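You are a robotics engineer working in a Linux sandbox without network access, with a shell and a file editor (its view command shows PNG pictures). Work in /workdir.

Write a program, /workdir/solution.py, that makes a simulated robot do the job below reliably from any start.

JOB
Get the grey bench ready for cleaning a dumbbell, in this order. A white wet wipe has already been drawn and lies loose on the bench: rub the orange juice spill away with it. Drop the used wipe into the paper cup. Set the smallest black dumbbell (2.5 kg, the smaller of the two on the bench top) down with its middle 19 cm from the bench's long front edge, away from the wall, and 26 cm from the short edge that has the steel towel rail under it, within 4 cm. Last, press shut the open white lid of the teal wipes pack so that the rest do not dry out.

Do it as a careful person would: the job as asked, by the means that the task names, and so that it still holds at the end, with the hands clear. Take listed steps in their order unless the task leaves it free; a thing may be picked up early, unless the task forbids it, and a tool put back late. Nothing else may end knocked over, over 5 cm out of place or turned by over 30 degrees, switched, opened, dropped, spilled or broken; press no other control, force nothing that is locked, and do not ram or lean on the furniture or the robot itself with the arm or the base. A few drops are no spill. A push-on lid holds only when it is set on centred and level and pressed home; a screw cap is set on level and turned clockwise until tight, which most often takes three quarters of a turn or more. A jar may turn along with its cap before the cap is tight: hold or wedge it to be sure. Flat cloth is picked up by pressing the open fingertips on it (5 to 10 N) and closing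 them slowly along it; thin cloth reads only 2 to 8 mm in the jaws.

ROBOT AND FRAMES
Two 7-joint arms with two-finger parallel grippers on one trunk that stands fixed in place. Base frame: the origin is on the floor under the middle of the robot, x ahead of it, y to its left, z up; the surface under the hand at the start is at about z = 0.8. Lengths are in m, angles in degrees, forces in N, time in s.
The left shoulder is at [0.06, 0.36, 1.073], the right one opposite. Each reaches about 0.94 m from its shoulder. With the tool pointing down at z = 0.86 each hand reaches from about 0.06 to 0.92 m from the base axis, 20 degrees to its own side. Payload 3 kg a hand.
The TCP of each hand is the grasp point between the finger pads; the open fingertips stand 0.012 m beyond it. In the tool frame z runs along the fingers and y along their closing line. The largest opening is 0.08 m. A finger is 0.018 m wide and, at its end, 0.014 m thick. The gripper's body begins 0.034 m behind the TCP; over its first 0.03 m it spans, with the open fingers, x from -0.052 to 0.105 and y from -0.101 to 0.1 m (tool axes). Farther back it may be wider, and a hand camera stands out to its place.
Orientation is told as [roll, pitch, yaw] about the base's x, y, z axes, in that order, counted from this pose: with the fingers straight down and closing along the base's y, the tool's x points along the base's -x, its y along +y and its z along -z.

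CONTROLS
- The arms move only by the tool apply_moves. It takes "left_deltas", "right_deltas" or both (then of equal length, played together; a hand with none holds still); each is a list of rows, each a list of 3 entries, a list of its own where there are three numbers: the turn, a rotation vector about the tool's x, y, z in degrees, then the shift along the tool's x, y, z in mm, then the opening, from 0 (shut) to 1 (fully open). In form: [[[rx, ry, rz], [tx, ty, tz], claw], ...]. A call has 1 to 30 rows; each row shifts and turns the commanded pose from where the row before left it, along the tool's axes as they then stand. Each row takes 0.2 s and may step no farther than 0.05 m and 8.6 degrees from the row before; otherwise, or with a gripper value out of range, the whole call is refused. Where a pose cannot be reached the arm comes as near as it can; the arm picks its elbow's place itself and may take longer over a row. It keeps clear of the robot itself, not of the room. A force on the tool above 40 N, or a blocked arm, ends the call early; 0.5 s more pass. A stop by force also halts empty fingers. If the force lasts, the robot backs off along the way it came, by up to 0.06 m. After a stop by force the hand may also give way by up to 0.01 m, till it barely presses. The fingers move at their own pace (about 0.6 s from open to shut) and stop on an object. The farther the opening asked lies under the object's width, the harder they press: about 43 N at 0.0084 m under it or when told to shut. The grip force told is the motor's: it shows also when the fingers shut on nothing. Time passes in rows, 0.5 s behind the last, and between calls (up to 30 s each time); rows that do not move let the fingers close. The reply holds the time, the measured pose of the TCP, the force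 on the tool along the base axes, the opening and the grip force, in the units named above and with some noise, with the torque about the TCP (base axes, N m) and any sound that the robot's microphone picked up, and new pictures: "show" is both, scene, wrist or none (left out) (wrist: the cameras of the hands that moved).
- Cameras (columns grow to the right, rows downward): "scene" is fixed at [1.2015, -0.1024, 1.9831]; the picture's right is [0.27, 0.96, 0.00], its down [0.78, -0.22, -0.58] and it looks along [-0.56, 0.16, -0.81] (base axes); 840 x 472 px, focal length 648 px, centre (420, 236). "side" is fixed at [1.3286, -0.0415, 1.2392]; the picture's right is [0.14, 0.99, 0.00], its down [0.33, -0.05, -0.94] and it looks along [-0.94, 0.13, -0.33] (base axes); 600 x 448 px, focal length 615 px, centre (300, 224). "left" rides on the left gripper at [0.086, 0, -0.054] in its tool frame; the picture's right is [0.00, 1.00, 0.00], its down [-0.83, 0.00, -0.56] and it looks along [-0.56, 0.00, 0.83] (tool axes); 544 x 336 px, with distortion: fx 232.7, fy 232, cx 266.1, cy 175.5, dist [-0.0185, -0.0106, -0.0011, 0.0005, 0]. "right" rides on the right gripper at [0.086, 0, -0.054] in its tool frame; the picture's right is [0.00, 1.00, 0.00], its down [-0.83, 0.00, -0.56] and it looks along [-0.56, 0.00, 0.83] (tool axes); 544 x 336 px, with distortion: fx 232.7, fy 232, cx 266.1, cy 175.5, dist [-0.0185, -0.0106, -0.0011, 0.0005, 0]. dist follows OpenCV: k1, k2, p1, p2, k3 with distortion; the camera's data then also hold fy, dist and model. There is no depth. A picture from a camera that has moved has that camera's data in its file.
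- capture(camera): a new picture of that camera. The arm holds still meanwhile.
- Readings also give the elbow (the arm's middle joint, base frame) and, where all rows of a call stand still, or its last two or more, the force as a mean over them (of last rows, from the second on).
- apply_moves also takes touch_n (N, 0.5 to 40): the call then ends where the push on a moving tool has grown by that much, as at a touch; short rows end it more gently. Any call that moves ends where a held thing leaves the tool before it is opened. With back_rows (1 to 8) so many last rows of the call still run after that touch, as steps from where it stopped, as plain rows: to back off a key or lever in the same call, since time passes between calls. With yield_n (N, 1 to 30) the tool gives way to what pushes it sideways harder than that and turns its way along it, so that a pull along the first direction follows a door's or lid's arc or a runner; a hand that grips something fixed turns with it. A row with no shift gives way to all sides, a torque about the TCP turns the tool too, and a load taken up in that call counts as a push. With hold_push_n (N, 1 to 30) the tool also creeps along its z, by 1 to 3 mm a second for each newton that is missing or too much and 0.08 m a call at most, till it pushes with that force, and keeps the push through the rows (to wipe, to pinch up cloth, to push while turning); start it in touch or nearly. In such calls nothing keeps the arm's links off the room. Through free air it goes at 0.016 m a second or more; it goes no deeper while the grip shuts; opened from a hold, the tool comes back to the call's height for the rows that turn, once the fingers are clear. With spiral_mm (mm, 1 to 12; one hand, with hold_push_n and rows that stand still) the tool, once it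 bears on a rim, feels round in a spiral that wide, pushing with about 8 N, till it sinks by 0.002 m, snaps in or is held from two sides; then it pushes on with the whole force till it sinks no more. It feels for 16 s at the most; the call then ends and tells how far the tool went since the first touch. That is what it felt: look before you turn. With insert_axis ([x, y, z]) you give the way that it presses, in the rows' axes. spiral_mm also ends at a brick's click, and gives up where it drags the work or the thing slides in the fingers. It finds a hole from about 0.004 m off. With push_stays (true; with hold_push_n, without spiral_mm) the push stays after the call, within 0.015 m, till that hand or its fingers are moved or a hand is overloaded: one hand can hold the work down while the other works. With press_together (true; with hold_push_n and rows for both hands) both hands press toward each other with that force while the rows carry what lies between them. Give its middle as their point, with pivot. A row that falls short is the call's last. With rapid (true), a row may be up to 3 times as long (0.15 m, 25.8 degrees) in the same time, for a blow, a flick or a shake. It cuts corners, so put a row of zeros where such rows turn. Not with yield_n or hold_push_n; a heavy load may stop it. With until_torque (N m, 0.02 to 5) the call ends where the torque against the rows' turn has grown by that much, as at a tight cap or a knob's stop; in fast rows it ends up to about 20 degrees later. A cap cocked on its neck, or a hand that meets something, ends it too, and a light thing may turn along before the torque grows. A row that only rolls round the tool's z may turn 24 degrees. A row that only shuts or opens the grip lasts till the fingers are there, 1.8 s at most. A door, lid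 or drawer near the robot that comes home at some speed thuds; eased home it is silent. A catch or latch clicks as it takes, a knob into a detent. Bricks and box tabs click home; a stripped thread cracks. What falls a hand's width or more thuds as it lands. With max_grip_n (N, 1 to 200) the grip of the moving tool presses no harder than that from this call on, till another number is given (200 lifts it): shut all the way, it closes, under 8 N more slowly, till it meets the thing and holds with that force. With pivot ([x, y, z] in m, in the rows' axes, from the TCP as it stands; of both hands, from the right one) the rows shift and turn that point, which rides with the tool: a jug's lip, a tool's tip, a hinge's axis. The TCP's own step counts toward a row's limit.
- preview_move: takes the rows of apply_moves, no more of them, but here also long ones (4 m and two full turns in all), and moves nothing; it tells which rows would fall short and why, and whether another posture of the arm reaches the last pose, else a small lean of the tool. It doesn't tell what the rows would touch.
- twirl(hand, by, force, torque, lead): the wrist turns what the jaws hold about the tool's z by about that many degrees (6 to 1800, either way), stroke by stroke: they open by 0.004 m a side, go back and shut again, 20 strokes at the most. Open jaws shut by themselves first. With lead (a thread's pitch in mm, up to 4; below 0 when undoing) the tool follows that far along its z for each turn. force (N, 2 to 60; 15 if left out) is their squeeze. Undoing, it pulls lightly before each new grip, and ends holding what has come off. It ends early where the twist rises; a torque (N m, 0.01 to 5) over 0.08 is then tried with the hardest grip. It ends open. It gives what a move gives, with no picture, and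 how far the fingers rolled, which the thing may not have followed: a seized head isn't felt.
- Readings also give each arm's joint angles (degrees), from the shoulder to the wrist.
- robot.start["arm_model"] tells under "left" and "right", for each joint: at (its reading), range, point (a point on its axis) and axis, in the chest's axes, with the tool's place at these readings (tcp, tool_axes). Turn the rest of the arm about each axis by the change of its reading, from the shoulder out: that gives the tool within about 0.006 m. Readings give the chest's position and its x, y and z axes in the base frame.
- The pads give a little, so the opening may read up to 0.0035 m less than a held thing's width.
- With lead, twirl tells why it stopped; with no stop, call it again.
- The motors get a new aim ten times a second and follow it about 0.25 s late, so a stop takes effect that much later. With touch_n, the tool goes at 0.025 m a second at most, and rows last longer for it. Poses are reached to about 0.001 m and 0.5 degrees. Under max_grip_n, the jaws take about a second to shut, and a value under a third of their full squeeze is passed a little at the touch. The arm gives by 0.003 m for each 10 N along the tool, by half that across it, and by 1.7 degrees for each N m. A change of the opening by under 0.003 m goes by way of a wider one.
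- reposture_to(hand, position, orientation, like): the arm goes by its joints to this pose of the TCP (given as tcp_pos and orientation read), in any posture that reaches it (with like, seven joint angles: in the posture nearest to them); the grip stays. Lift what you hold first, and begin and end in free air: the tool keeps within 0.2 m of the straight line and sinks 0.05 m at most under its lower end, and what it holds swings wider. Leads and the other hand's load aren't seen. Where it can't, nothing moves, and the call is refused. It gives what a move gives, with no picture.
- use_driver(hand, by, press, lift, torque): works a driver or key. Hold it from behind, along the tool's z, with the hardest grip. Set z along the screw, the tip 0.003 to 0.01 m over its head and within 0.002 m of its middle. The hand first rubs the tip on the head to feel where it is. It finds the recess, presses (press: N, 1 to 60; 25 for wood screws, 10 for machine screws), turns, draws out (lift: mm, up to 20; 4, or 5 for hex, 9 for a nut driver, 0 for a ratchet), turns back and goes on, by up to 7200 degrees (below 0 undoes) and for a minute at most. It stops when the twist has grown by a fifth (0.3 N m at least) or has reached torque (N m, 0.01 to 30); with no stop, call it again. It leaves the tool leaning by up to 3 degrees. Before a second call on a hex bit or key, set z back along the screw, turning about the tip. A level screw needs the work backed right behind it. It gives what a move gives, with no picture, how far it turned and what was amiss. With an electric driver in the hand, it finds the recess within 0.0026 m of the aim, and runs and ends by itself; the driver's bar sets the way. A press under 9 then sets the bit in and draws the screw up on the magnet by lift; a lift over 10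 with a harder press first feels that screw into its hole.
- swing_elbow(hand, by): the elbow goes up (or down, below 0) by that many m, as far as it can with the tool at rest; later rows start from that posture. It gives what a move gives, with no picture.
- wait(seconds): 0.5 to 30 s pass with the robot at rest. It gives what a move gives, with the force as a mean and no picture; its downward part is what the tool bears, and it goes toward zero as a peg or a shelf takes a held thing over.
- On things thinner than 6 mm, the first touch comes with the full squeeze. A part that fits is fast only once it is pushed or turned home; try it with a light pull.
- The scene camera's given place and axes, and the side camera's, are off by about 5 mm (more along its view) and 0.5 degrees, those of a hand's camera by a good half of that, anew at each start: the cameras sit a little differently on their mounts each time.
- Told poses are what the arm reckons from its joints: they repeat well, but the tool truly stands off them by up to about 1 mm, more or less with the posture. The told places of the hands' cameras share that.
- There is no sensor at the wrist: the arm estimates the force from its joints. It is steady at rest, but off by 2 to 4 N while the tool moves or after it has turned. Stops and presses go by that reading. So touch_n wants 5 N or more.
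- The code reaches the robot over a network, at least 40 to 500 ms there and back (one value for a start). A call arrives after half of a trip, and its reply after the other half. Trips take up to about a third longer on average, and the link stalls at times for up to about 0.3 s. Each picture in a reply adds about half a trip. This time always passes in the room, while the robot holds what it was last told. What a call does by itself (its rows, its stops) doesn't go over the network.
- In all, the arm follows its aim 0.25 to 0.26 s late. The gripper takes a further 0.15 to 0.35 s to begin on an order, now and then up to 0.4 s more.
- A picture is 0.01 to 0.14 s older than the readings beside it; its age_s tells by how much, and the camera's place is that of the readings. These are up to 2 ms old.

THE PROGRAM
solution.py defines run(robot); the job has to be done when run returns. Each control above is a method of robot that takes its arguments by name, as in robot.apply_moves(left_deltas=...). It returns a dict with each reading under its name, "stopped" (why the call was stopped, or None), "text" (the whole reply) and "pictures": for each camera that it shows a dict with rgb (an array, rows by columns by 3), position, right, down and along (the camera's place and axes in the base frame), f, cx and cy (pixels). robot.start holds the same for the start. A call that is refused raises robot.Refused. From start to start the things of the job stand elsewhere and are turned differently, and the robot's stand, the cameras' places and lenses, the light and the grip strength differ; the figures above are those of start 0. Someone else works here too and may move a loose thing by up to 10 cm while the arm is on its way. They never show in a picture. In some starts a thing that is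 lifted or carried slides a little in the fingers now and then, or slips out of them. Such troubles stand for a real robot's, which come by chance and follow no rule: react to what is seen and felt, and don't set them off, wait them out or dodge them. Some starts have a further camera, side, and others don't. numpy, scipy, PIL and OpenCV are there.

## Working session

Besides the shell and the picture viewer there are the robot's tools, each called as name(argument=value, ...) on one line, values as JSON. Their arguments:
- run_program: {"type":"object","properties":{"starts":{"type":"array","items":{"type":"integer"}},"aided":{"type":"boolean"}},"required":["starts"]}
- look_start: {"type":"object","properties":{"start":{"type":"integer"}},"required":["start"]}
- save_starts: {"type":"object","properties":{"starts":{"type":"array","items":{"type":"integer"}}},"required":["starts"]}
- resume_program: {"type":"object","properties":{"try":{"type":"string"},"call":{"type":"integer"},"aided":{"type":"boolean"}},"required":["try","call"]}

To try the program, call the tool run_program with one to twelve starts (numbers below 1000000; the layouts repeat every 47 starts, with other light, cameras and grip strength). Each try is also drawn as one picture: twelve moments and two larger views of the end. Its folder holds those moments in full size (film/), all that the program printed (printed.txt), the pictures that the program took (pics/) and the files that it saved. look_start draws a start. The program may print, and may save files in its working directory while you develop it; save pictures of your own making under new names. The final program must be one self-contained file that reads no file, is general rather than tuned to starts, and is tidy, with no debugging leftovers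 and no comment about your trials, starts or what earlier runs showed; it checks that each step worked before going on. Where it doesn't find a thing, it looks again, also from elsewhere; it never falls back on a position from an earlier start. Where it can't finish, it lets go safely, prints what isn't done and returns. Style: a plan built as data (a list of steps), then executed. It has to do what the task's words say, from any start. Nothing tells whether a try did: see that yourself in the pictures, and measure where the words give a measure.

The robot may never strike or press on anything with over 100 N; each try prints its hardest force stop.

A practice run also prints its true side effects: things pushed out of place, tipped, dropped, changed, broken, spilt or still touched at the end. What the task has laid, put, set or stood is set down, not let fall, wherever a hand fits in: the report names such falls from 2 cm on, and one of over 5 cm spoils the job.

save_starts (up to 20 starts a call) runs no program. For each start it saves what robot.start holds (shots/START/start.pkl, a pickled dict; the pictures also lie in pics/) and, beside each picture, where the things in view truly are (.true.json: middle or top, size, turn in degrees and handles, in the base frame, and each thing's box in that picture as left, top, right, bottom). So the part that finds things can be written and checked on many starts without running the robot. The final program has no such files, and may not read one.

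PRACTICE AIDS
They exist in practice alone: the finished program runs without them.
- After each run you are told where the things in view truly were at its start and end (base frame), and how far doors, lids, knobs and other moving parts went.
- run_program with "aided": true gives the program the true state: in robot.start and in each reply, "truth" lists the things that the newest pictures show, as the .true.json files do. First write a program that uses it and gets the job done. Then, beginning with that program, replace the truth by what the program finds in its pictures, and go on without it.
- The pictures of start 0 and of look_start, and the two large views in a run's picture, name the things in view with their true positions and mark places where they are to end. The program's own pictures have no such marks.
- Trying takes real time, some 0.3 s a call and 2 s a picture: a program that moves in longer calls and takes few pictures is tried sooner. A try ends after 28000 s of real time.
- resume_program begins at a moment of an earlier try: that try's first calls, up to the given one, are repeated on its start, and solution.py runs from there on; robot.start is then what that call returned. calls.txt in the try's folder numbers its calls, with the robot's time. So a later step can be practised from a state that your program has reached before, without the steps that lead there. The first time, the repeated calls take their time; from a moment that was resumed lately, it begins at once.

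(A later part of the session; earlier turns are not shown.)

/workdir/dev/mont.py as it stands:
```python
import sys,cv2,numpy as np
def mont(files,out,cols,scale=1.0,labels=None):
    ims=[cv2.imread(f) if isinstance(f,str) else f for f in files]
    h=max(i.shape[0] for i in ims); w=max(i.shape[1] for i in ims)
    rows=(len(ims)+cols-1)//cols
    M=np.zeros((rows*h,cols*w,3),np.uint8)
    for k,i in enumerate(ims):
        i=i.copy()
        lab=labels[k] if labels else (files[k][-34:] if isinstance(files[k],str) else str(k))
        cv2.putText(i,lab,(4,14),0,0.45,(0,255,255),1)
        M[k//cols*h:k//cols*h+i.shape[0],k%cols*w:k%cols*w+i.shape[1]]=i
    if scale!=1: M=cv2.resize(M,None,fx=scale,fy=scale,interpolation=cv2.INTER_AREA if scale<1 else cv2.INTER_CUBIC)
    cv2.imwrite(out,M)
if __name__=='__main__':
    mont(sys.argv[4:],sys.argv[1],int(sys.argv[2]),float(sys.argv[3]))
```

run_program(starts=[88,940,942,943,946,947,948,949,951,953,957,958])

```text
start 88: the program ran to its end; ended at 137 s after 96 calls; force stops 0; side effects: none; picture: runs/020_start88/film.png
truly, at the start (base frame, m): drawn wet wipe middle [0.655, 0.044, 0.812], its own corners [[0.622, 0.033, 0.811], [0.665, 0.006, 0.804], [0.687, 0.092, 0.8], [0.603, 0.071, 0.8]], 25% lying open; paper cup middle [0.721, 0.191, 0.856], turned -21.0 degrees; short two and a half kilo dumbbell middle [0.32, -0.035, 0.854], turned 169.0 degrees; cleaning bench top top [0.97, 0.19, 0.8], turned -90.0 degrees; rack wipes pack lid middle [0.39, 0.302, 0.88], turned to 120.1 degrees (shut 0.0, open 150.0); measuring jug middle [0.39, 0.495, 0.872], turned 0.0 degrees; wet wipe middle [0.391, 0.242, 0.834], its own corners [[0.311, 0.26, 0.833], [0.311, 0.224, 0.834], [0.471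, 0.224, 0.834], [0.471, 0.26, 0.833]], 40% lying open; sports drink bottle middle [0.67, 0.5, 0.917], turned 0.0 degrees; wipes pack middle [0.39, 0.242, 0.823], turned -90.0 degrees; spray bottle trigger middle [0.83, 0.433, 1.025], turned to -0.0 degrees (shut 0.0, open 20.0)
truly, at the end (base frame, m): drawn wet wipe middle [0.723, 0.189, 0.813], its own corners [[0.715, 0.214, 0.819], [0.72, 0.183, 0.805], [0.735, 0.182, 0.84], [0.729, 0.217, 0.805]], 8% lying open; paper cup middle [0.721, 0.191, 0.856], turned -21.0 degrees; short two and a half kilo dumbbell middle [0.528, -0.001, 0.854], turned 169.0 degrees; cleaning bench top top [0.97, 0.19, 0.8], turned -90.0 degrees; rack wipes pack lid middle [0.39, 0.241, 0.855], turned to -0.0 degrees (shut 0.0, open 150.0); spray bottle trigger middle [0.83, 0.433, 1.025], turned to -0.0 degrees (shut 0.0, open 20.0); sports drink bottle middle [0.67, 0.5, 0.917], turned 0.0 degrees; wet wipe middle [0.391, 0.242, 0.834], its own corners [[0.311, 0.26, 0.833], [0.311, 0.224, 0.834], [0.471, 0.224, 0.834], [0.471, 0.26, 0.833]], 40% lying open; surface spray bottle middle [0.83, 0.47, 0.935], turned 90.0 degrees; measuring jug middle [0.39, 0.495, 0.872], turned 0.0 degrees; wipes pack middle [0.39, 0.242, 0.823], turned -90.0 degrees; sponge middle [0.8, 0.33, 0.816]
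truly, parts that move: rack wipes pack lid turns from 0 (shut) to 150 (open) degrees: 120.1 at the start, -0 to 120.1 on the way, -0 at the end; spray bottle trigger turns from 0 (shut) to 20 (open) degrees: -0 at the start, -0 to -0 on the way, -0 at the end; left bench drawer slides from 0 (shut) to 360 (open) mm: 0 at the start, 0 to 0 on the way, 0 at the end
Done: look over the bench
Done: rub the juice away
Done: drop the wipe into the cup
Done: set the small dumbbell in its place
Done: press the lid shut
Done: see that the dumbbell has stayed in its place
Done: take the hands away

start 940: the program ran to its end; ended at 167 s after 105 calls; force stops 0; side effects: none; picture: runs/020_start940/film.png
truly, at the start (base frame, m): drawn wet wipe middle [0.705, 0.044, 0.812], its own corners [[0.672, 0.033, 0.811], [0.715, 0.006, 0.804], [0.737, 0.092, 0.8], [0.653, 0.071, 0.8]], 25% lying open; paper cup middle [0.828, 0.201, 0.856], turned 13.0 degrees; short two and a half kilo dumbbell middle [0.39, -0.027, 0.854], turned -159.0 degrees; cleaning bench top top [1.02, 0.19, 0.8], turned -90.0 degrees; rack wipes pack lid middle [0.401, 0.27, 0.88], turned to 120.1 degrees (shut 0.0, open 150.0); measuring jug middle [0.44, 0.495, 0.872], turned 0.0 degrees; sports drink bottle middle [0.72, 0.5, 0.917], turned 0.0 degrees; wet wipe middle [0.402, 0.21, 0.834], its own corners [[0.322, 0.228, 0.833], [0.322, 0.192, 0.834], [0.482, 0.192, 0.834], [0.482, 0.228, 0.833]], 40% lying open; wipes pack middle [0.401, 0.21, 0.823], turned -90.0 degrees; spray bottle trigger middle [0.88, 0.433, 1.025], turned to -0.0 degrees (shut 0.0, open 20.0)
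truly, at the end (base frame, m): drawn wet wipe middle [0.833, 0.199, 0.814], its own corners [[0.807, 0.199, 0.805], [0.847, 0.18, 0.815], [0.856, 0.213, 0.833], [0.813, 0.207, 0.805]], 9% lying open; paper cup middle [0.828, 0.201, 0.856], turned 13.0 degrees; short two and a half kilo dumbbell middle [0.578, 0.009, 0.854], turned -159.0 degrees; cleaning bench top top [1.02, 0.19, 0.8], turned -90.0 degrees; rack wipes pack lid middle [0.401, 0.209, 0.855], turned to -0.0 degrees (shut 0.0, open 150.0); spray bottle trigger middle [0.88, 0.433, 1.025], turned to -0.0 degrees (shut 0.0, open 20.0); sports drink bottle middle [0.72, 0.5, 0.917], turned 0.0 degrees; measuring jug middle [0.44, 0.495, 0.872], turned 0.0 degrees; wet wipe middle [0.402, 0.21, 0.834], its own corners [[0.322, 0.228, 0.833], [0.322, 0.192, 0.834], [0.482, 0.192, 0.834], [0.482, 0.228, 0.833]], 40% lying open; wipes pack middle [0.401, 0.21, 0.823], turned -90.0 degrees
truly, parts that move: rack wipes pack lid turns from 0 (shut) to 150 (open) degrees: 120.1 at the start, -0 to 120.1 on the way, -0 at the end; spray bottle trigger turns from 0 (shut) to 20 (open) degrees: -0 at the start, -0 to -0 on the way, -0 at the end; left bench drawer slides from 0 (shut) to 360 (open) mm: 0 at the start, 0 to 0 on the way, 0 at the end
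Done: look over the bench
Done: rub the juice away
Done: drop the wipe into the cup
Done: set the small dumbbell in its place
Done: press the lid shut
Done: see that the dumbbell has stayed in its place
Done: take the hands away

start 942: the program ran to its end; ended at 145 s after 107 calls; force stops 0; side effects: none; picture: runs/020_start942/film.png
truly, at the start (base frame, m): drawn wet wipe middle [0.655, -0.006, 0.812], its own corners [[0.622, -0.017, 0.811], [0.665, -0.044, 0.804], [0.687, 0.042, 0.8], [0.603, 0.021, 0.8]], 25% lying open; paper cup middle [0.61, 0.262, 0.856], turned -178.0 degrees; short two and a half kilo dumbbell middle [0.372, -0.087, 0.854], turned -164.0 degrees; cleaning bench top top [0.97, 0.14, 0.8], turned -90.0 degrees; rack wipes pack lid middle [0.39, 0.187, 0.88], turned to 120.1 degrees (shut 0.0, open 150.0); sports drink bottle middle [0.67, 0.45, 0.917], turned 0.0 degrees; spray bottle trigger middle [0.83, 0.383, 1.025], turned to -0.0 degrees (shut 0.0, open 20.0); measuring jug middle [0.39, 0.445, 0.872], turned 0.0 degrees; surface spray bottle middle [0.83, 0.42, 0.935], turned 90.0 degrees; wet wipe middle [0.391, 0.127, 0.834], its own corners [[0.311, 0.145, 0.833], [0.311, 0.109, 0.834], [0.471, 0.109, 0.834], [0.471, 0.145, 0.833]], 40% lying open; sponge middle [0.8, 0.28, 0.816]
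truly, at the end (base frame, m): drawn wet wipe middle [0.614, 0.261, 0.815], its own corners [[0.586, 0.261, 0.811], [0.628, 0.24, 0.811], [0.634, 0.263, 0.838], [0.602, 0.266, 0.805]], 10% lying open; paper cup middle [0.61, 0.262, 0.856], turned -178.0 degrees; short two and a half kilo dumbbell middle [0.534, -0.046, 0.854], turned -160.0 degrees; cleaning bench top top [0.97, 0.14, 0.8], turned -90.0 degrees; rack wipes pack lid middle [0.39, 0.126, 0.855], turned to -0.0 degrees (shut 0.0, open 150.0); sports drink bottle middle [0.67, 0.45, 0.917], turned 0.0 degrees; surface spray bottle middle [0.83, 0.42, 0.935], turned 90.0 degrees; measuring jug middle [0.39, 0.445, 0.872], turned 0.0 degrees; sponge middle [0.8, 0.28, 0.816]
truly, parts that move: rack wipes pack lid turns from 0 (shut) to 150 (open) degrees: 120.1 at the start, -0 to 120.1 on the way, -0 at the end; spray bottle trigger turns from 0 (shut) to 20 (open) degrees: -0 at the start, -0 to -0 on the way, -0 at the end; left bench drawer slides from 0 (shut) to 360 (open) mm: 0 at the start, 0 to 0 on the way, 0 at the end
Done: look over the bench
Done: rub the juice away
Done: drop the wipe into the cup
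Done: set the small dumbbell in its place
Done: press the lid shut
Done: see that the dumbbell has stayed in its place
Done: take the hands away

start 943: the program ran to its end; ended at 156 s after 110 calls; force stops 0; side effects: none; picture: runs/020_start943/film.png
truly, at the start (base frame, m): drawn wet wipe middle [0.755, -0.006, 0.812], its own corners [[0.722, -0.017, 0.811], [0.765, -0.044, 0.804], [0.787, 0.042, 0.8], [0.703, 0.021, 0.8]], 25% lying open; paper cup middle [0.698, 0.32, 0.856], turned 41.0 degrees; short two and a half kilo dumbbell middle [0.441, -0.118, 0.854], turned -10.0 degrees; cleaning bench top top [1.07, 0.14, 0.8], turned -90.0 degrees; rack wipes pack lid middle [0.49, 0.184, 0.88], turned to 120.1 degrees (shut 0.0, open 150.0); measuring jug middle [0.49, 0.445, 0.872], turned 0.0 degrees; wet wipe middle [0.491, 0.124, 0.834], its own corners [[0.411, 0.142, 0.833], [0.411, 0.106, 0.834], [0.571, 0.106, 0.834], [0.571, 0.142, 0.833]], 43% lying open; wipes pack middle [0.49, 0.124, 0.823], turned -90.0 degrees
truly, at the end (base frame, m): drawn wet wipe middle [0.703, 0.318, 0.813], its own corners [[0.671, 0.309, 0.819], [0.713, 0.311, 0.805], [0.712, 0.324, 0.83], [0.68, 0.316, 0.805]], 8% lying open; paper cup middle [0.698, 0.32, 0.856], turned 41.0 degrees; short two and a half kilo dumbbell middle [0.627, -0.043, 0.854], turned 5.0 degrees; cleaning bench top top [1.07, 0.14, 0.8], turned -90.0 degrees; rack wipes pack lid middle [0.49, 0.123, 0.855], turned to -0.0 degrees (shut 0.0, open 150.0); measuring jug middle [0.49, 0.445, 0.872], turned 0.0 degrees; sports drink bottle middle [0.77, 0.45, 0.917], turned 0.0 degrees; spray bottle trigger middle [0.93, 0.383, 1.025], turned to -0.0 degrees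 (shut 0.0, open 20.0); wet wipe middle [0.491, 0.124, 0.834], its own corners [[0.411, 0.142, 0.833], [0.411, 0.106, 0.834], [0.571, 0.106, 0.834], [0.571, 0.142, 0.833]], 43% lying open; wipes pack middle [0.49, 0.124, 0.823], turned -90.0 degrees
truly, parts that move: rack wipes pack lid turns from 0 (shut) to 150 (open) degrees: 120.1 at the start, -0 to 120.1 on the way, -0 at the end; spray bottle trigger turns from 0 (shut) to 20 (open) degrees: -0 at the start, -0 to -0 on the way, -0 at the end
Done: look over the bench
Done: rub the juice away
Done: drop the wipe into the cup
Done: set the small dumbbell in its place
Done: press the lid shut
Done: see that the dumbbell has stayed in its place
Done: take the hands away

start 946: the program ran to its end; ended at 175 s after 100 calls; force stops 0; side effects: none; picture: runs/020_start946/film.png
truly, at the start (base frame, m): drawn wet wipe middle [0.705, 0.044, 0.812], its own corners [[0.672, 0.033, 0.811], [0.715, 0.006, 0.804], [0.737, 0.092, 0.8], [0.653, 0.071, 0.8]], 25% lying open; paper cup middle [0.793, 0.147, 0.856], turned -165.0 degrees; short two and a half kilo dumbbell middle [0.406, -0.035, 0.854], turned -150.0 degrees; cleaning bench top top [1.02, 0.19, 0.8], turned -90.0 degrees; rack wipes pack lid middle [0.44, 0.311, 0.88], turned to 120.1 degrees (shut 0.0, open 150.0); measuring jug middle [0.44, 0.495, 0.872], turned 0.0 degrees; wet wipe middle [0.441, 0.251, 0.834], its own corners [[0.361, 0.269, 0.833], [0.361, 0.233, 0.834], [0.521, 0.233, 0.834], [0.521, 0.269, 0.833]], 40% lying open; wipes pack middle [0.44, 0.251, 0.823], turned -90.0 degrees; sports drink bottle middle [0.72, 0.5, 0.917], turned 0.0 degrees
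truly, at the end (base frame, m): drawn wet wipe middle [0.798, 0.149, 0.814], its own corners [[0.766, 0.141, 0.814], [0.818, 0.14, 0.805], [0.806, 0.149, 0.833], [0.774, 0.157, 0.805]], 8% lying open; paper cup middle [0.793, 0.147, 0.856], turned -164.0 degrees; short two and a half kilo dumbbell middle [0.579, -0.002, 0.854], turned -150.0 degrees; cleaning bench top top [1.02, 0.19, 0.8], turned -90.0 degrees; rack wipes pack lid middle [0.44, 0.25, 0.855], turned to -0.0 degrees (shut 0.0, open 150.0); spray bottle trigger middle [0.88, 0.433, 1.025], turned to -0.0 degrees (shut 0.0, open 20.0); sports drink bottle middle [0.72, 0.5, 0.917], turned 0.0 degrees; wet wipe middle [0.441, 0.251, 0.834], its own corners [[0.361, 0.269, 0.833], [0.361, 0.233, 0.834], [0.521, 0.233, 0.834], [0.521, 0.269, 0.833]], 40% lying open; measuring jug middle [0.44, 0.495, 0.872], turned 0.0 degrees; wipes pack middle [0.44, 0.251, 0.823], turned -90.0 degrees
truly, parts that move: rack wipes pack lid turns from 0 (shut) to 150 (open) degrees: 120.1 at the start, -0 to 120.1 on the way, -0 at the end; spray bottle trigger turns from 0 (shut) to 20 (open) degrees: -0 at the start, -0 to -0 on the way, -0 at the end; left bench drawer slides from 0 (shut) to 360 (open) mm: 0 at the start, 0 to 0 on the way, 0 at the end
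Done: look over the bench
Done: rub the juice away
Done: drop the wipe into the cup
Done: set the small dumbbell in its place
Done: press the lid shut
Done: see that the dumbbell has stayed in its place
Done: take the hands away

start 947: the program ran to its end; ended at 152 s after 108 calls; force stops 0; side effects: none; picture: runs/020_start947/film.png
truly, at the start (base frame, m): drawn wet wipe middle [0.755, -0.006, 0.812], its own corners [[0.722, -0.017, 0.811], [0.765, -0.044, 0.804], [0.787, 0.042, 0.8], [0.703, 0.021, 0.8]], 25% lying open; paper cup middle [0.774, 0.346, 0.856], turned 161.0 degrees; short two and a half kilo dumbbell middle [0.475, -0.142, 0.854], turned 13.0 degrees; cleaning bench top top [1.07, 0.14, 0.8], turned -90.0 degrees; rack wipes pack lid middle [0.456, 0.22, 0.88], turned to 120.1 degrees (shut 0.0, open 150.0); measuring jug middle [0.49, 0.445, 0.872], turned 0.0 degrees; sports drink bottle middle [0.77, 0.45, 0.917], turned 0.0 degrees; wet wipe middle [0.457, 0.16, 0.834], its own corners [[0.377, 0.178, 0.833], [0.377, 0.142, 0.834], [0.537, 0.142, 0.834], [0.536, 0.178, 0.833]], 40% lying open; wipes pack middle [0.456, 0.16, 0.823], turned -90.0 degrees; spray bottle trigger middle [0.93, 0.383, 1.025], turned to -0.0 degrees (shut 0.0, open 20.0)
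truly, at the end (base frame, m): drawn wet wipe middle [0.777, 0.352, 0.815], its own corners [[0.772, 0.318, 0.811], [0.797, 0.361, 0.807], [0.774, 0.359, 0.834], [0.76, 0.336, 0.805]], 9% lying open; paper cup middle [0.774, 0.345, 0.856], turned 162.0 degrees; short two and a half kilo dumbbell middle [0.629, -0.041, 0.854], turned 13.0 degrees; cleaning bench top top [1.07, 0.14, 0.8], turned -90.0 degrees; rack wipes pack lid middle [0.456, 0.159, 0.855], turned to -0.0 degrees (shut 0.0, open 150.0); measuring jug middle [0.49, 0.445, 0.872], turned 0.0 degrees; sports drink bottle middle [0.77, 0.45, 0.917], turned 0.0 degrees; spray bottle trigger middle [0.93, 0.383, 1.025], turned to -0.0 degrees (shut 0.0, open 20.0); wet wipe middle [0.457, 0.16, 0.834], its own corners [[0.377, 0.178, 0.833], [0.377, 0.142, 0.834], [0.537, 0.142, 0.834], [0.537, 0.178, 0.833]], 40% lying open; wipes pack middle [0.456, 0.16, 0.823], turned -90.0 degrees
truly, parts that move: rack wipes pack lid turns from 0 (shut) to 150 (open) degrees: 120.1 at the start, -0 to 120.1 on the way, -0 at the end; spray bottle trigger turns from 0 (shut) to 20 (open) degrees: -0 at the start, -0 to -0 on the way, -0 at the end; left bench drawer slides from 0 (shut) to 360 (open) mm: 0 at the start, 0 to 0 on the way, 0 at the end
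Done: look over the bench
Done: rub the juice away
Done: drop the wipe into the cup
Done: set the small dumbbell in its place
Done: press the lid shut
Done: see that the dumbbell has stayed in its place
Done: take the hands away

start 948: the program ran to its end; ended at 146 s after 98 calls; force stops 0; side effects: none; picture: runs/020_start948/film.png
truly, at the start (base frame, m): drawn wet wipe middle [0.755, -0.006, 0.812], its own corners [[0.722, -0.017, 0.811], [0.765, -0.044, 0.804], [0.787, 0.042, 0.8], [0.703, 0.021, 0.8]], 25% lying open; paper cup middle [0.66, 0.384, 0.856], turned -116.0 degrees; short two and a half kilo dumbbell middle [0.474, -0.1, 0.854], turned 176.0 degrees; cleaning bench top top [1.07, 0.14, 0.8], turned -90.0 degrees; rack wipes pack lid middle [0.468, 0.22, 0.88], turned to 120.1 degrees (shut 0.0, open 150.0); measuring jug middle [0.49, 0.445, 0.872], turned 0.0 degrees; sports drink bottle middle [0.77, 0.45, 0.917], turned 0.0 degrees; spray bottle trigger middle [0.93, 0.383, 1.025], turned to -0.0 degrees (shut 0.0, open 20.0); wet wipe middle [0.469, 0.16, 0.834], its own corners [[0.389, 0.178, 0.833], [0.389, 0.142, 0.834], [0.549, 0.142, 0.834], [0.549, 0.178, 0.833]], 40% lying open; wipes pack middle [0.468, 0.16, 0.823], turned -90.0 degrees
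truly, at the end (base frame, m): drawn wet wipe middle [0.66, 0.383, 0.813], its own corners [[0.633, 0.391, 0.823], [0.675, 0.385, 0.805], [0.668, 0.397, 0.831], [0.635, 0.396, 0.805]], 8% lying open; paper cup middle [0.659, 0.384, 0.856], turned -115.0 degrees; short two and a half kilo dumbbell middle [0.639, -0.057, 0.854], turned 176.0 degrees; cleaning bench top top [1.07, 0.14, 0.8], turned -90.0 degrees; rack wipes pack lid middle [0.468, 0.159, 0.855], turned to -0.0 degrees (shut 0.0, open 150.0); measuring jug middle [0.49, 0.445, 0.872], turned 0.0 degrees; sports drink bottle middle [0.77, 0.45, 0.917], turned 0.0 degrees; spray bottle trigger middle [0.93, 0.383, 1.025], turned to -0.0 degrees (shut 0.0, open 20.0); wet wipe middle [0.469, 0.16, 0.834], its own corners [[0.389, 0.178, 0.833], [0.389, 0.142, 0.834], [0.549, 0.142, 0.834], [0.549, 0.178, 0.833]], 40% lying open; wipes pack middle [0.468, 0.16, 0.823], turned -90.0 degrees
truly, parts that move: rack wipes pack lid turns from 0 (shut) to 150 (open) degrees: 120.1 at the start, -0 to 120.1 on the way, -0 at the end; spray bottle trigger turns from 0 (shut) to 20 (open) degrees: -0 at the start, -0 to -0 on the way, -0 at the end; left bench drawer slides from 0 (shut) to 360 (open) mm: 0 at the start, 0 to 0 on the way, 0 at the end
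Done: look over the bench
Done: rub the juice away
Done: drop the wipe into the cup
Done: set the small dumbbell in its place
Done: press the lid shut
Done: see that the dumbbell has stayed in its place
Done: take the hands away

start 949: the program ran to its end; ended at 172 s after 118 calls; force stops 0; side effects: none; picture: runs/020_start949/film.png
truly, at the start (base frame, m): drawn wet wipe middle [0.705, -0.006, 0.812], its own corners [[0.672, -0.017, 0.811], [0.715, -0.044, 0.804], [0.737, 0.042, 0.8], [0.653, 0.021, 0.8]], 25% lying open; paper cup middle [0.828, 0.107, 0.856], turned -124.0 degrees; short two and a half kilo dumbbell middle [0.419, -0.12, 0.854], turned 142.0 degrees; cleaning bench top top [1.02, 0.14, 0.8], turned -90.0 degrees; rack wipes pack lid middle [0.405, 0.22, 0.88], turned to 120.1 degrees (shut 0.0, open 150.0); wet wipe middle [0.406, 0.16, 0.834], its own corners [[0.326, 0.178, 0.833], [0.326, 0.142, 0.834], [0.486, 0.142, 0.834], [0.486, 0.178, 0.833]], 40% lying open; measuring jug middle [0.44, 0.445, 0.872], turned 0.0 degrees; wipes pack middle [0.405, 0.16, 0.823], turned -90.0 degrees; sports drink bottle middle [0.72, 0.45, 0.917], turned 0.0 degrees; spray bottle trigger middle [0.88, 0.383, 1.025], turned to -0.0 degrees (shut 0.0, open 20.0)
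truly, at the end (base frame, m): drawn wet wipe middle [0.83, 0.11, 0.812], its own corners [[0.801, 0.101, 0.812], [0.846, 0.099, 0.805], [0.836, 0.134, 0.829], [0.803, 0.119, 0.807]], 9% lying open; paper cup middle [0.828, 0.107, 0.856], turned -124.0 degrees; short two and a half kilo dumbbell middle [0.582, -0.052, 0.854], turned 126.0 degrees; cleaning bench top top [1.02, 0.14, 0.8], turned -90.0 degrees; rack wipes pack lid middle [0.405, 0.159, 0.855], turned to -0.0 degrees (shut 0.0, open 150.0); spray bottle trigger middle [0.88, 0.383, 1.025], turned to -0.0 degrees (shut 0.0, open 20.0); sports drink bottle middle [0.72, 0.45, 0.917], turned 0.0 degrees; measuring jug middle [0.44, 0.445, 0.872], turned 0.0 degrees; wet wipe middle [0.406, 0.16, 0.834], its own corners [[0.326, 0.178, 0.833], [0.326, 0.142, 0.834], [0.486, 0.142, 0.834], [0.486, 0.178, 0.833]], 40% lying open; surface spray bottle middle [0.88, 0.42, 0.935], turned 90.0 degrees; wipes pack middle [0.405, 0.16, 0.823], turned -90.0 degrees
truly, parts that move: rack wipes pack lid turns from 0 (shut) to 150 (open) degrees: 120.1 at the start, -0 to 120.1 on the way, -0 at the end; spray bottle trigger turns from 0 (shut) to 20 (open) degrees: -0 at the start, -0 to -0 on the way, -0 at the end
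Done: look over the bench
Done: rub the juice away
Done: drop the wipe into the cup
Done: set the small dumbbell in its place
Done: press the lid shut
Done: see that the dumbbell has stayed in its place
Done: take the hands away

start 951: the program ran to its end; ended at 158 s after 102 calls; force stops 0; side effects: none; picture: runs/020_start951/film.png
truly, at the start (base frame, m): drawn wet wipe middle [0.755, -0.006, 0.812], its own corners [[0.722, -0.017, 0.811], [0.765, -0.044, 0.804], [0.787, 0.042, 0.8], [0.703, 0.021, 0.8]], 25% lying open; paper cup middle [0.713, 0.208, 0.856], turned 178.0 degrees; short two and a half kilo dumbbell middle [0.427, -0.098, 0.854], turned 178.0 degrees; cleaning bench top top [1.07, 0.14, 0.8], turned -90.0 degrees; rack wipes pack lid middle [0.49, 0.269, 0.88], turned to 120.1 degrees (shut 0.0, open 150.0); measuring jug middle [0.49, 0.445, 0.872], turned 0.0 degrees; wet wipe middle [0.491, 0.209, 0.834], its own corners [[0.411, 0.227, 0.833], [0.411, 0.191, 0.834], [0.571, 0.191, 0.834], [0.571, 0.227, 0.833]], 40% lying open; wipes pack middle [0.49, 0.209, 0.823], turned -90.0 degrees; sports drink bottle middle [0.77, 0.45, 0.917], turned 0.0 degrees
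truly, at the end (base frame, m): drawn wet wipe middle [0.718, 0.209, 0.812], its own corners [[0.699, 0.224, 0.806], [0.727, 0.184, 0.81], [0.73, 0.228, 0.813], [0.711, 0.227, 0.807]], 10% lying open; paper cup middle [0.713, 0.208, 0.856], turned 178.0 degrees; short two and a half kilo dumbbell middle [0.63, -0.053, 0.854], turned 178.0 degrees; cleaning bench top top [1.07, 0.14, 0.8], turned -90.0 degrees; rack wipes pack lid middle [0.49, 0.208, 0.855], turned to -0.0 degrees (shut 0.0, open 150.0); measuring jug middle [0.49, 0.445, 0.872], turned 0.0 degrees; sports drink bottle middle [0.77, 0.45, 0.917], turned 0.0 degrees; wet wipe middle [0.491, 0.209, 0.834], its own corners [[0.411, 0.227, 0.833], [0.411, 0.191, 0.834], [0.571, 0.191, 0.834], [0.571, 0.227, 0.833]], 40% lying open; spray bottle trigger middle [0.93, 0.383, 1.025], turned to -0.0 degrees (shut 0.0, open 20.0); wipes pack middle [0.49, 0.209, 0.823], turned -90.0 degrees
truly, parts that move: rack wipes pack lid turns from 0 (shut) to 150 (open) degrees: 120.1 at the start, -0 to 120.1 on the way, -0 at the end; spray bottle trigger turns from 0 (shut) to 20 (open) degrees: -0 at the start, -0 to -0 on the way, -0 at the end; left bench drawer slides from 0 (shut) to 360 (open) mm: 0 at the start, 0 to 0 on the way, 0 at the end
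Done: look over the bench
Done: rub the juice away
Done: drop the wipe into the cup
Done: set the small dumbbell in its place
Done: press the lid shut
Done: see that the dumbbell has stayed in its place
Done: take the hands away

start 953: the program ran to its end; ended at 249 s after 156 calls; force stops 1, the hardest at 40 N; side effects: none; picture: runs/020_start953/film.png
truly, at the start (base frame, m): drawn wet wipe middle [0.655, -0.006, 0.812], its own corners [[0.622, -0.017, 0.811], [0.665, -0.044, 0.804], [0.687, 0.042, 0.8], [0.603, 0.021, 0.8]], 25% lying open; paper cup middle [0.822, 0.133, 0.856], turned -13.0 degrees; short two and a half kilo dumbbell middle [0.404, -0.107, 0.854], turned -5.0 degrees; cleaning bench top top [0.97, 0.14, 0.8], turned -90.0 degrees; rack wipes pack lid middle [0.39, 0.188, 0.88], turned to 120.1 degrees (shut 0.0, open 150.0); spray bottle trigger middle [0.83, 0.383, 1.025], turned to -0.0 degrees (shut 0.0, open 20.0); sports drink bottle middle [0.67, 0.45, 0.917], turned 0.0 degrees; measuring jug middle [0.39, 0.445, 0.872], turned 0.0 degrees; surface spray bottle middle [0.83, 0.42, 0.935], turned 90.0 degrees; wet wipe middle [0.391, 0.128, 0.834], its own corners [[0.311, 0.146, 0.833], [0.311, 0.11, 0.834], [0.471, 0.11, 0.834], [0.471, 0.146, 0.833]], 40% lying open; sponge middle [0.8, 0.28, 0.816]; wipes pack middle [0.39, 0.128, 0.823], turned -90.0 degrees
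truly, at the end (base frame, m): drawn wet wipe middle [0.821, 0.131, 0.813], its own corners [[0.798, 0.117, 0.83], [0.827, 0.117, 0.805], [0.848, 0.137, 0.831], [0.801, 0.156, 0.837]], 10% lying open; paper cup middle [0.822, 0.133, 0.856], turned -13.0 degrees; short two and a half kilo dumbbell middle [0.523, -0.04, 0.854], turned 10.0 degrees; cleaning bench top top [0.97, 0.14, 0.8], turned -90.0 degrees; rack wipes pack lid middle [0.39, 0.127, 0.855], turned to -0.0 degrees (shut 0.0, open 150.0); spray bottle trigger middle [0.83, 0.383, 1.025], turned to -0.0 degrees (shut 0.0, open 20.0); sports drink bottle middle [0.67, 0.45, 0.917], turned 0.0 degrees; measuring jug middle [0.39, 0.445, 0.872], turned 0.0 degrees; surface spray bottle middle [0.83, 0.42, 0.935], turned 90.0 degrees; sponge middle [0.8, 0.28, 0.816]
truly, parts that move: rack wipes pack lid turns from 0 (shut) to 150 (open) degrees: 120.1 at the start, -0 to 120.1 on the way, -0 at the end; spray bottle trigger turns from 0 (shut) to 20 (open) degrees: -0 at the start, -0 to -0 on the way, -0 at the end; left bench drawer slides from 0 (shut) to 360 (open) mm: 0 at the start, 0 to 0 on the way, 0 at the end
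Done: look over the bench
Done: rub the juice away
Done: drop the wipe into the cup
While trying to set the small dumbbell in its place: the right arm stopped in row 1 (right hand): the force on the tool passed its limit at 40 N (the readings are from after the stop); the commanded pose is now the measured one.
Done: set the small dumbbell in its place
Done: press the lid shut
Done: see that the dumbbell has stayed in its place
Done: take the hands away

start 957: the program ran to its end; ended at 140 s after 96 calls; force stops 0; side effects: none; picture: runs/020_start957/film.png
truly, at the start (base frame, m): drawn wet wipe middle [0.755, 0.044, 0.812], its own corners [[0.722, 0.033, 0.811], [0.765, 0.006, 0.804], [0.787, 0.092, 0.8], [0.703, 0.071, 0.8]], 25% lying open; paper cup middle [0.691, 0.319, 0.856], turned 11.0 degrees; short two and a half kilo dumbbell middle [0.479, -0.029, 0.854], turned 20.0 degrees; cleaning bench top top [1.07, 0.19, 0.8], turned -90.0 degrees; rack wipes pack lid middle [0.49, 0.302, 0.88], turned to 120.1 degrees (shut 0.0, open 150.0); wet wipe middle [0.491, 0.242, 0.834], its own corners [[0.411, 0.26, 0.833], [0.411, 0.224, 0.834], [0.571, 0.224, 0.834], [0.571, 0.26, 0.833]], 40% lying open; measuring jug middle [0.49, 0.495, 0.872], turned 0.0 degrees; wipes pack middle [0.49, 0.242, 0.823], turned -90.0 degrees; sports drink bottle middle [0.77, 0.5, 0.917], turned 0.0 degrees
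truly, at the end (base frame, m): drawn wet wipe middle [0.693, 0.322, 0.817], its own corners [[0.681, 0.296, 0.812], [0.716, 0.325, 0.829], [0.699, 0.338, 0.84], [0.679, 0.317, 0.805]], 9% lying open; paper cup middle [0.691, 0.319, 0.856], turned 10.0 degrees; short two and a half kilo dumbbell middle [0.629, -0.006, 0.854], turned 20.0 degrees; cleaning bench top top [1.07, 0.19, 0.8], turned -90.0 degrees; rack wipes pack lid middle [0.49, 0.241, 0.855], turned to -0.0 degrees (shut 0.0, open 150.0); wet wipe middle [0.491, 0.242, 0.834], its own corners [[0.411, 0.26, 0.833], [0.411, 0.224, 0.834], [0.571, 0.224, 0.834], [0.571, 0.26, 0.833]], 40% lying open; measuring jug middle [0.49, 0.495, 0.872], turned 0.0 degrees; wipes pack middle [0.49, 0.242, 0.823], turned -90.0 degrees; sports drink bottle middle [0.77, 0.5, 0.917], turned 0.0 degrees; spray bottle trigger middle [0.93, 0.433, 1.025], turned to -0.0 degrees (shut 0.0, open 20.0)
truly, parts that move: rack wipes pack lid turns from 0 (shut) to 150 (open) degrees: 120.1 at the start, -0 to 120.1 on the way, -0 at the end; spray bottle trigger turns from 0 (shut) to 20 (open) degrees: -0 at the start, -0 to -0 on the way, -0 at the end; left bench drawer slides from 0 (shut) to 360 (open) mm: 0 at the start, 0 to 0 on the way, 0 at the end
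Done: look over the bench
Done: rub the juice away
Done: drop the wipe into the cup
Done: set the small dumbbell in its place
Done: press the lid shut
Done: see that the dumbbell has stayed in its place
Done: take the hands away

start 958: the program ran to its end; ended at 140 s after 96 calls; force stops 0; side effects: none; picture: runs/020_start958/film.png
truly, at the start (base frame, m): drawn wet wipe middle [0.705, 0.094, 0.812], its own corners [[0.672, 0.083, 0.811], [0.715, 0.056, 0.804], [0.737, 0.142, 0.8], [0.653, 0.121, 0.8]], 25% lying open; paper cup middle [0.505, 0.421, 0.856], turned 8.0 degrees; short two and a half kilo dumbbell middle [0.391, 0.032, 0.854], turned -174.0 degrees; cleaning bench top top [1.02, 0.24, 0.8], turned -90.0 degrees; rack wipes pack lid middle [0.44, 0.359, 0.88], turned to 120.1 degrees (shut 0.0, open 150.0); measuring jug middle [0.44, 0.545, 0.872], turned 0.0 degrees; wet wipe middle [0.441, 0.299, 0.834], its own corners [[0.361, 0.317, 0.833], [0.361, 0.281, 0.834], [0.521, 0.281, 0.834], [0.521, 0.317, 0.833]], 43% lying open; sports drink bottle middle [0.72, 0.55, 0.917], turned 0.0 degrees; wipes pack middle [0.44, 0.299, 0.823], turned -90.0 degrees
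truly, at the end (base frame, m): drawn wet wipe middle [0.507, 0.419, 0.814], its own corners [[0.499, 0.449, 0.815], [0.487, 0.4, 0.82], [0.507, 0.4, 0.834], [0.526, 0.44, 0.813]], 10% lying open; paper cup middle [0.506, 0.421, 0.856], turned 7.0 degrees; short two and a half kilo dumbbell middle [0.584, 0.045, 0.854], turned -175.0 degrees; cleaning bench top top [1.02, 0.24, 0.8], turned -90.0 degrees; rack wipes pack lid middle [0.44, 0.298, 0.855], turned to -0.0 degrees (shut 0.0, open 150.0); spray bottle trigger middle [0.88, 0.483, 1.025], turned to -0.0 degrees (shut 0.0, open 20.0); wet wipe middle [0.441, 0.299, 0.834], its own corners [[0.361, 0.317, 0.833], [0.361, 0.281, 0.834], [0.521, 0.281, 0.834], [0.521, 0.317, 0.833]], 43% lying open; wipes pack middle [0.44, 0.299, 0.823], turned -90.0 degrees; sports drink bottle middle [0.72, 0.55, 0.917], turned 0.0 degrees; measuring jug middle [0.44, 0.545, 0.872], turned 0.0 degrees
truly, parts that move: rack wipes pack lid turns from 0 (shut) to 150 (open) degrees: 120.1 at the start, -0 to 120.1 on the way, -0 at the end; spray bottle trigger turns from 0 (shut) to 20 (open) degrees: -0 at the start, -0 to -0 on the way, -0 at the end; left bench drawer slides from 0 (shut) to 360 (open) mm: 0 at the start, 0 to 0 on the way, 0 at the end; middle bench drawer slides from 0 (shut) to 360 (open) mm: 0 at the start, 0 to 0 on the way, 0 at the end
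Done: look over the bench
Done: rub the juice away
Done: drop the wipe into the cup
Done: set the small dumbbell in its place
Done: press the lid shut
Done: see that the dumbbell has stayed in its place
Done: take the hands away
```

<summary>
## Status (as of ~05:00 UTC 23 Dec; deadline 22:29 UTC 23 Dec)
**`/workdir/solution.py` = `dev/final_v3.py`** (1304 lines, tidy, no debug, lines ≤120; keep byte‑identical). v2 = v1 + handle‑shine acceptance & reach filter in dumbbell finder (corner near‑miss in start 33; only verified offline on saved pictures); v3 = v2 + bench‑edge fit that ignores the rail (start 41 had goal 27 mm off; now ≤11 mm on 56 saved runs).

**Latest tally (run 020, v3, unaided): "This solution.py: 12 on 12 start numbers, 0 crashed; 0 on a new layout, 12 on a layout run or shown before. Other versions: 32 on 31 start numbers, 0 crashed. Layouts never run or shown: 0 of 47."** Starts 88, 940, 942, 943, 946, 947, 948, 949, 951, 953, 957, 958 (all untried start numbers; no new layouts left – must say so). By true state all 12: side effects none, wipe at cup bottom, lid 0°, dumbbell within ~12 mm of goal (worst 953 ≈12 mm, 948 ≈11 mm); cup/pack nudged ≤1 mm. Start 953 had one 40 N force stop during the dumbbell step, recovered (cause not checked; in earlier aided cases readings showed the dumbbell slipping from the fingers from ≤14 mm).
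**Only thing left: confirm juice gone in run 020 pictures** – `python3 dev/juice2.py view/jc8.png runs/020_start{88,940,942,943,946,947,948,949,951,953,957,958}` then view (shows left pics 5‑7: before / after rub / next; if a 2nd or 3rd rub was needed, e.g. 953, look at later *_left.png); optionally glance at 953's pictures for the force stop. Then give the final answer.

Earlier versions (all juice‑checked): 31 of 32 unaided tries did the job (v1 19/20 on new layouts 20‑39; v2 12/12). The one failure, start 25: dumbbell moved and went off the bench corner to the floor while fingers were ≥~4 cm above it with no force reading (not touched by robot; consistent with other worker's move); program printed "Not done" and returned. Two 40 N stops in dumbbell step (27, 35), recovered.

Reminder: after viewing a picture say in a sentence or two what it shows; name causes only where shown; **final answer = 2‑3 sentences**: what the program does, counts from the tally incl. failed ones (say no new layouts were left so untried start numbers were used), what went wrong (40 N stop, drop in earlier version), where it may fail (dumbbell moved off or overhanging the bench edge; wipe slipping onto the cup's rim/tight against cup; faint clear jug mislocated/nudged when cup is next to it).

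```bash
cd /workdir && cmp solution.py dev/final_v3.py && echo same && ls runs | tail -30 && cat dev/juice2.py && python3 dev/juice2.py view/jc8.png runs/020_start{88,940,942,943,946,947,948,949,951,953,957,958}
```

```text
same
018_start34
018_start35
018_start36
018_start37
018_start38
018_start39
019_start33
019_start40
019_start41
019_start42
019_start43
019_start44
019_start45
019_start46
019_start500
019_start72
019_start777
019_start80
020_start88
020_start940
020_start942
020_start943
020_start946
020_start947
020_start948
020_start949
020_start951
020_start953
020_start957
020_start958
import sys,glob,cv2
sys.path.insert(0,'dev')
from mont import mont
ims=[];lab=[]
for run in sys.argv[2:]:
    left=sorted(glob.glob(run+'/pics/*_left.png'))[1:]
    for f in left[4:7]: ims.append(cv2.imread(f)[:170,130:410]);lab.append(f[9:].replace('/pics',''))
mont(ims,sys.argv[1],6,1.0,lab)
```

View /workdir/view/jc8.png

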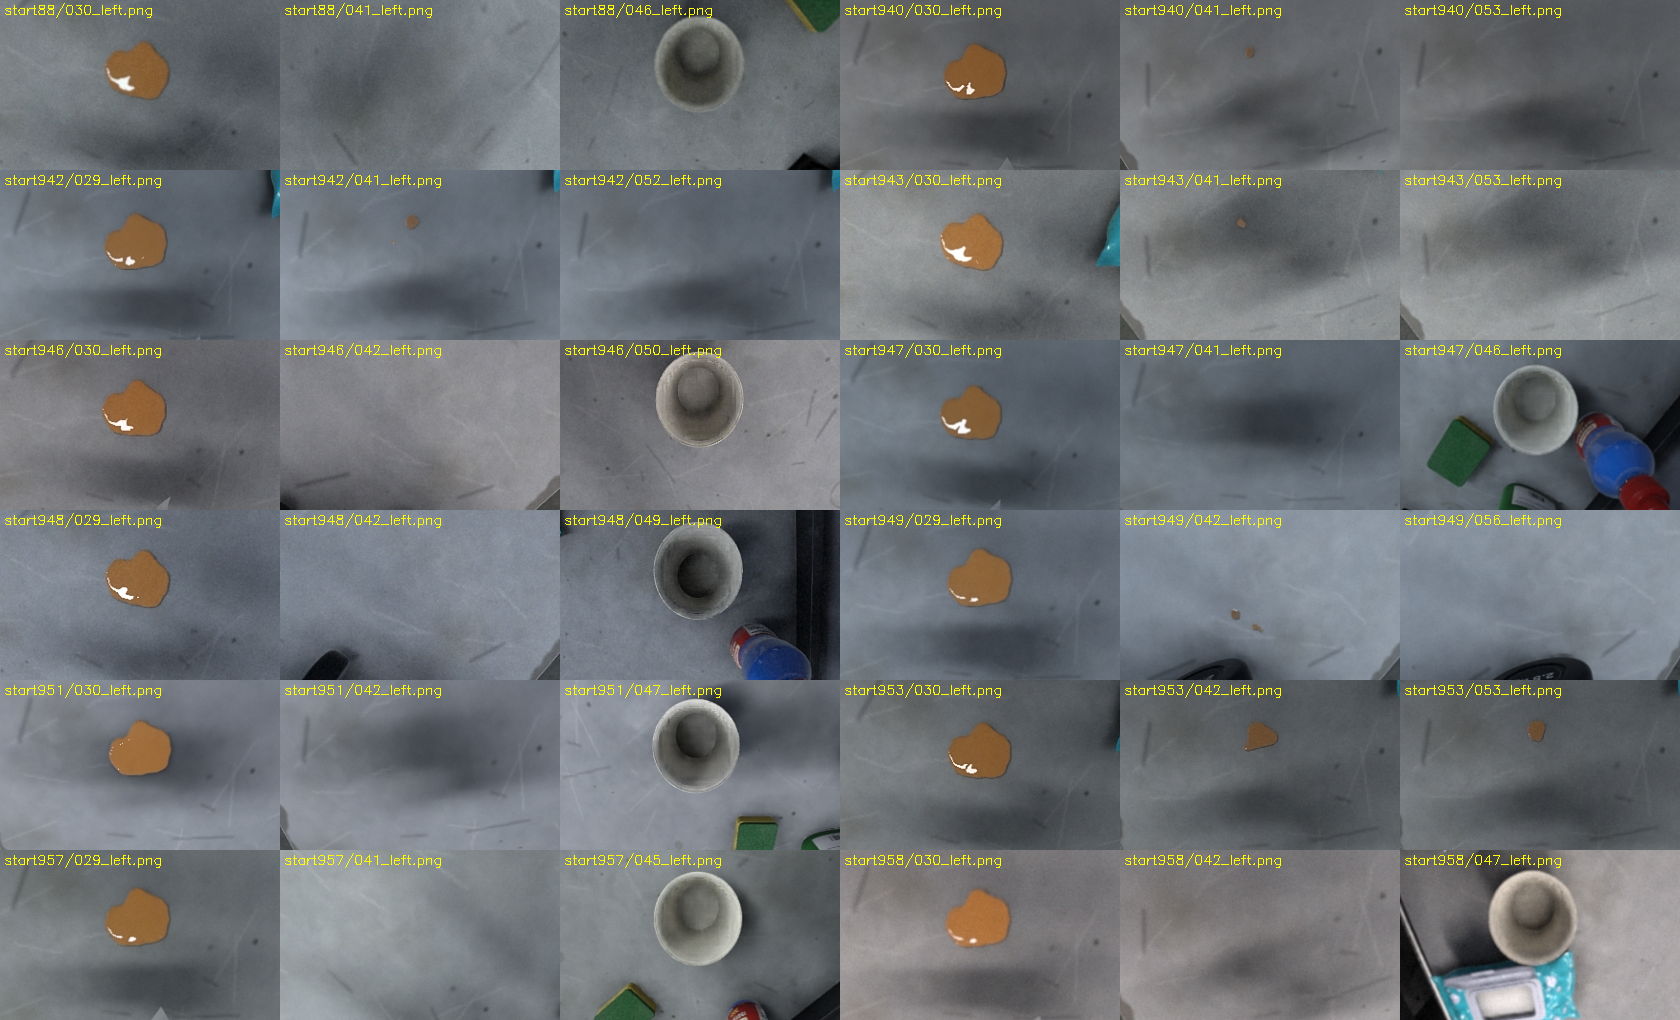

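```bash
cd /workdir && for s in 88 940 942 943 946 947 948 949 951 953 957 958; do echo "== $s"; ls runs/020_start$s/pics/*_left.png | wc -l; cat runs/020_start$s/printed.txt; done; ls runs/020_start953 runs/020_start953/pics | head -100
```

```text
== 88
14
Done: look over the bench
Done: rub the juice away
Done: drop the wipe into the cup
Done: set the small dumbbell in its place
Done: press the lid shut
Done: see that the dumbbell has stayed in its place
Done: take the hands away
== 940
15
Done: look over the bench
Done: rub the juice away
Done: drop the wipe into the cup
Done: set the small dumbbell in its place
Done: press the lid shut
Done: see that the dumbbell has stayed in its place
Done: take the hands away
== 942
15
Done: look over the bench
Done: rub the juice away
Done: drop the wipe into the cup
Done: set the small dumbbell in its place
Done: press the lid shut
Done: see that the dumbbell has stayed in its place
Done: take the hands away
== 943
15
Done: look over the bench
Done: rub the juice away
Done: drop the wipe into the cup
Done: set the small dumbbell in its place
Done: press the lid shut
Done: see that the dumbbell has stayed in its place
Done: take the hands away
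== 946
14
Done: look over the bench
Done: rub the juice away
Done: drop the wipe into the cup
Done: set the small dumbbell in its place
Done: press the lid shut
Done: see that the dumbbell has stayed in its place
Done: take the hands away
== 947
16
Done: look over the bench
Done: rub the juice away
Done: drop the wipe into the cup
Done: set the small dumbbell in its place
Done: press the lid shut
Done: see that the dumbbell has stayed in its place
Done: take the hands away
== 948
14
Done: look over the bench
Done: rub the juice away
Done: drop the wipe into the cup
Done: set the small dumbbell in its place
Done: press the lid shut
Done: see that the dumbbell has stayed in its place
Done: take the hands away
== 949
15
Done: look over the bench
Done: rub the juice away
Done: drop the wipe into the cup
Done: set the small dumbbell in its place
Done: press the lid shut
Done: see that the dumbbell has stayed in its place
Done: take the hands away
== 951
14
Done: look over the bench
Done: rub the juice away
Done: drop the wipe into the cup
Done: set the small dumbbell in its place
Done: press the lid shut
Done: see that the dumbbell has stayed in its place
Done: take the hands away
== 953
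20
Done: look over the bench
Done: rub the juice away
Done: drop the wipe into the cup
While trying to set the small dumbbell in its place: the right arm stopped in row 1 (right hand): the force on the tool passed its limit at 40 N (the readings are from after the stop); the commanded pose is now the measured one.
Done: set the small dumbbell in its place
Done: press the lid shut
Done: see that the dumbbell has stayed in its place
Done: take the hands away
== 957
14
Done: look over the bench
Done: rub the juice away
Done: drop the wipe into the cup
Done: set the small dumbbell in its place
Done: press the lid shut
Done: see that the dumbbell has stayed in its place
Done: take the hands away
== 958
14
Done: look over the bench
Done: rub the juice away
Done: drop the wipe into the cup
Done: set the small dumbbell in its place
Done: press the lid shut
Done: see that the dumbbell has stayed in its place
Done: take the hands away
runs/020_start953:
calls.txt
film
film.png
pics
printed.txt
solution.py

runs/020_start953/pics:
000_left.json
000_left.png
000_right.json
000_right.png
000_scene.json
000_scene.png
000_side.json
000_side.png
003_right.json
003_right.png
006_right.json
006_right.png
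009_left.json
009_left.png
012_left.json
012_left.png
017_left.json
017_left.png
020_left.json
020_left.png
030_left.json
030_left.png
042_left.json
042_left.png
053_left.json
053_left.png
065_left.json
065_left.png
076_left.json
076_left.png
088_left.json
088_left.png
092_left.json
092_left.png
096_left.json
096_left.png
098_left.json
098_left.png
105_left.json
105_left.png
111_right.json
111_right.png
114_right.json
114_right.png
125_right.json
125_right.png
127_right.json
127_right.png
131_left.json
131_left.png
133_left.json
133_left.png
139_right.json
139_right.png
142_right.json
142_right.png
162_right.json
162_right.png
168_left.json
168_left.png
171_left.json
171_left.png
180_left.json
180_left.png
185_right.json
185_right.png
```

The montage shows the spill gone after one or two rubs in eleven tries. In start 953 a small orange patch is still there after the second rub, so I'll check its later pictures and its force stop.

```bash
cd /workdir && python3 - <<'E'
import sys,cv2
sys.path.insert(0,'dev')
from mont import mont
r='runs/020_start953/pics/'
n=['053_left','065_left','076_left','088_left','092_left','105_left','111_right','114_right','125_right','127_right','139_right','142_right']
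mont([cv2.imread(r+x+'.png') for x in n],'view/s953.png',3,1.0,n)
E
sed -n 108,165p runs/020_start953/calls.txt | cut -c1-220
```

```text
108 174.6 s apply_moves
109 174.8 s capture
110 178.1 s apply_moves
111 178.5 s preview_move
112 178.7 s preview_move
113 182.5 s apply_moves
114 182.7 s capture
115 183.3 s preview_move
116 184.8 s apply_moves
117 185.0 s capture
118 189.8 s apply_moves
119 191.6 s apply_moves
120 193.2 s apply_moves
121 195.3 s apply_moves
122 197.6 s apply_moves
123 200.0 s apply_moves
124 200.9 s apply_moves
125 201.8 s apply_moves
126 202.7 s apply_moves
127 203.6 s apply_moves
128 206.1 s apply_moves
129 207.8 s wait
130 209.1 s apply_moves
131 210.8 s apply_moves
132 211.7 s apply_moves
133 211.9 s preview_move
134 213.4 s apply_moves
135 213.6 s capture
136 217.2 s apply_moves
137 217.7 s preview_move
138 217.9 s preview_move
139 221.0 s apply_moves
140 221.2 s capture
141 222.1 s preview_move
142 223.4 s apply_moves
143 223.6 s capture
144 225.3 s apply_moves
145 229.0 s apply_moves
146 232.5 s apply_moves
147 234.1 s apply_moves
148 236.0 s apply_moves
149 236.2 s preview_move
150 237.5 s apply_moves
151 237.7 s capture
152 241.1 s apply_moves
153 241.3 s preview_move
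154 244.8 s apply_moves
155 245.0 s capture
156 248.8 s apply_moves
```

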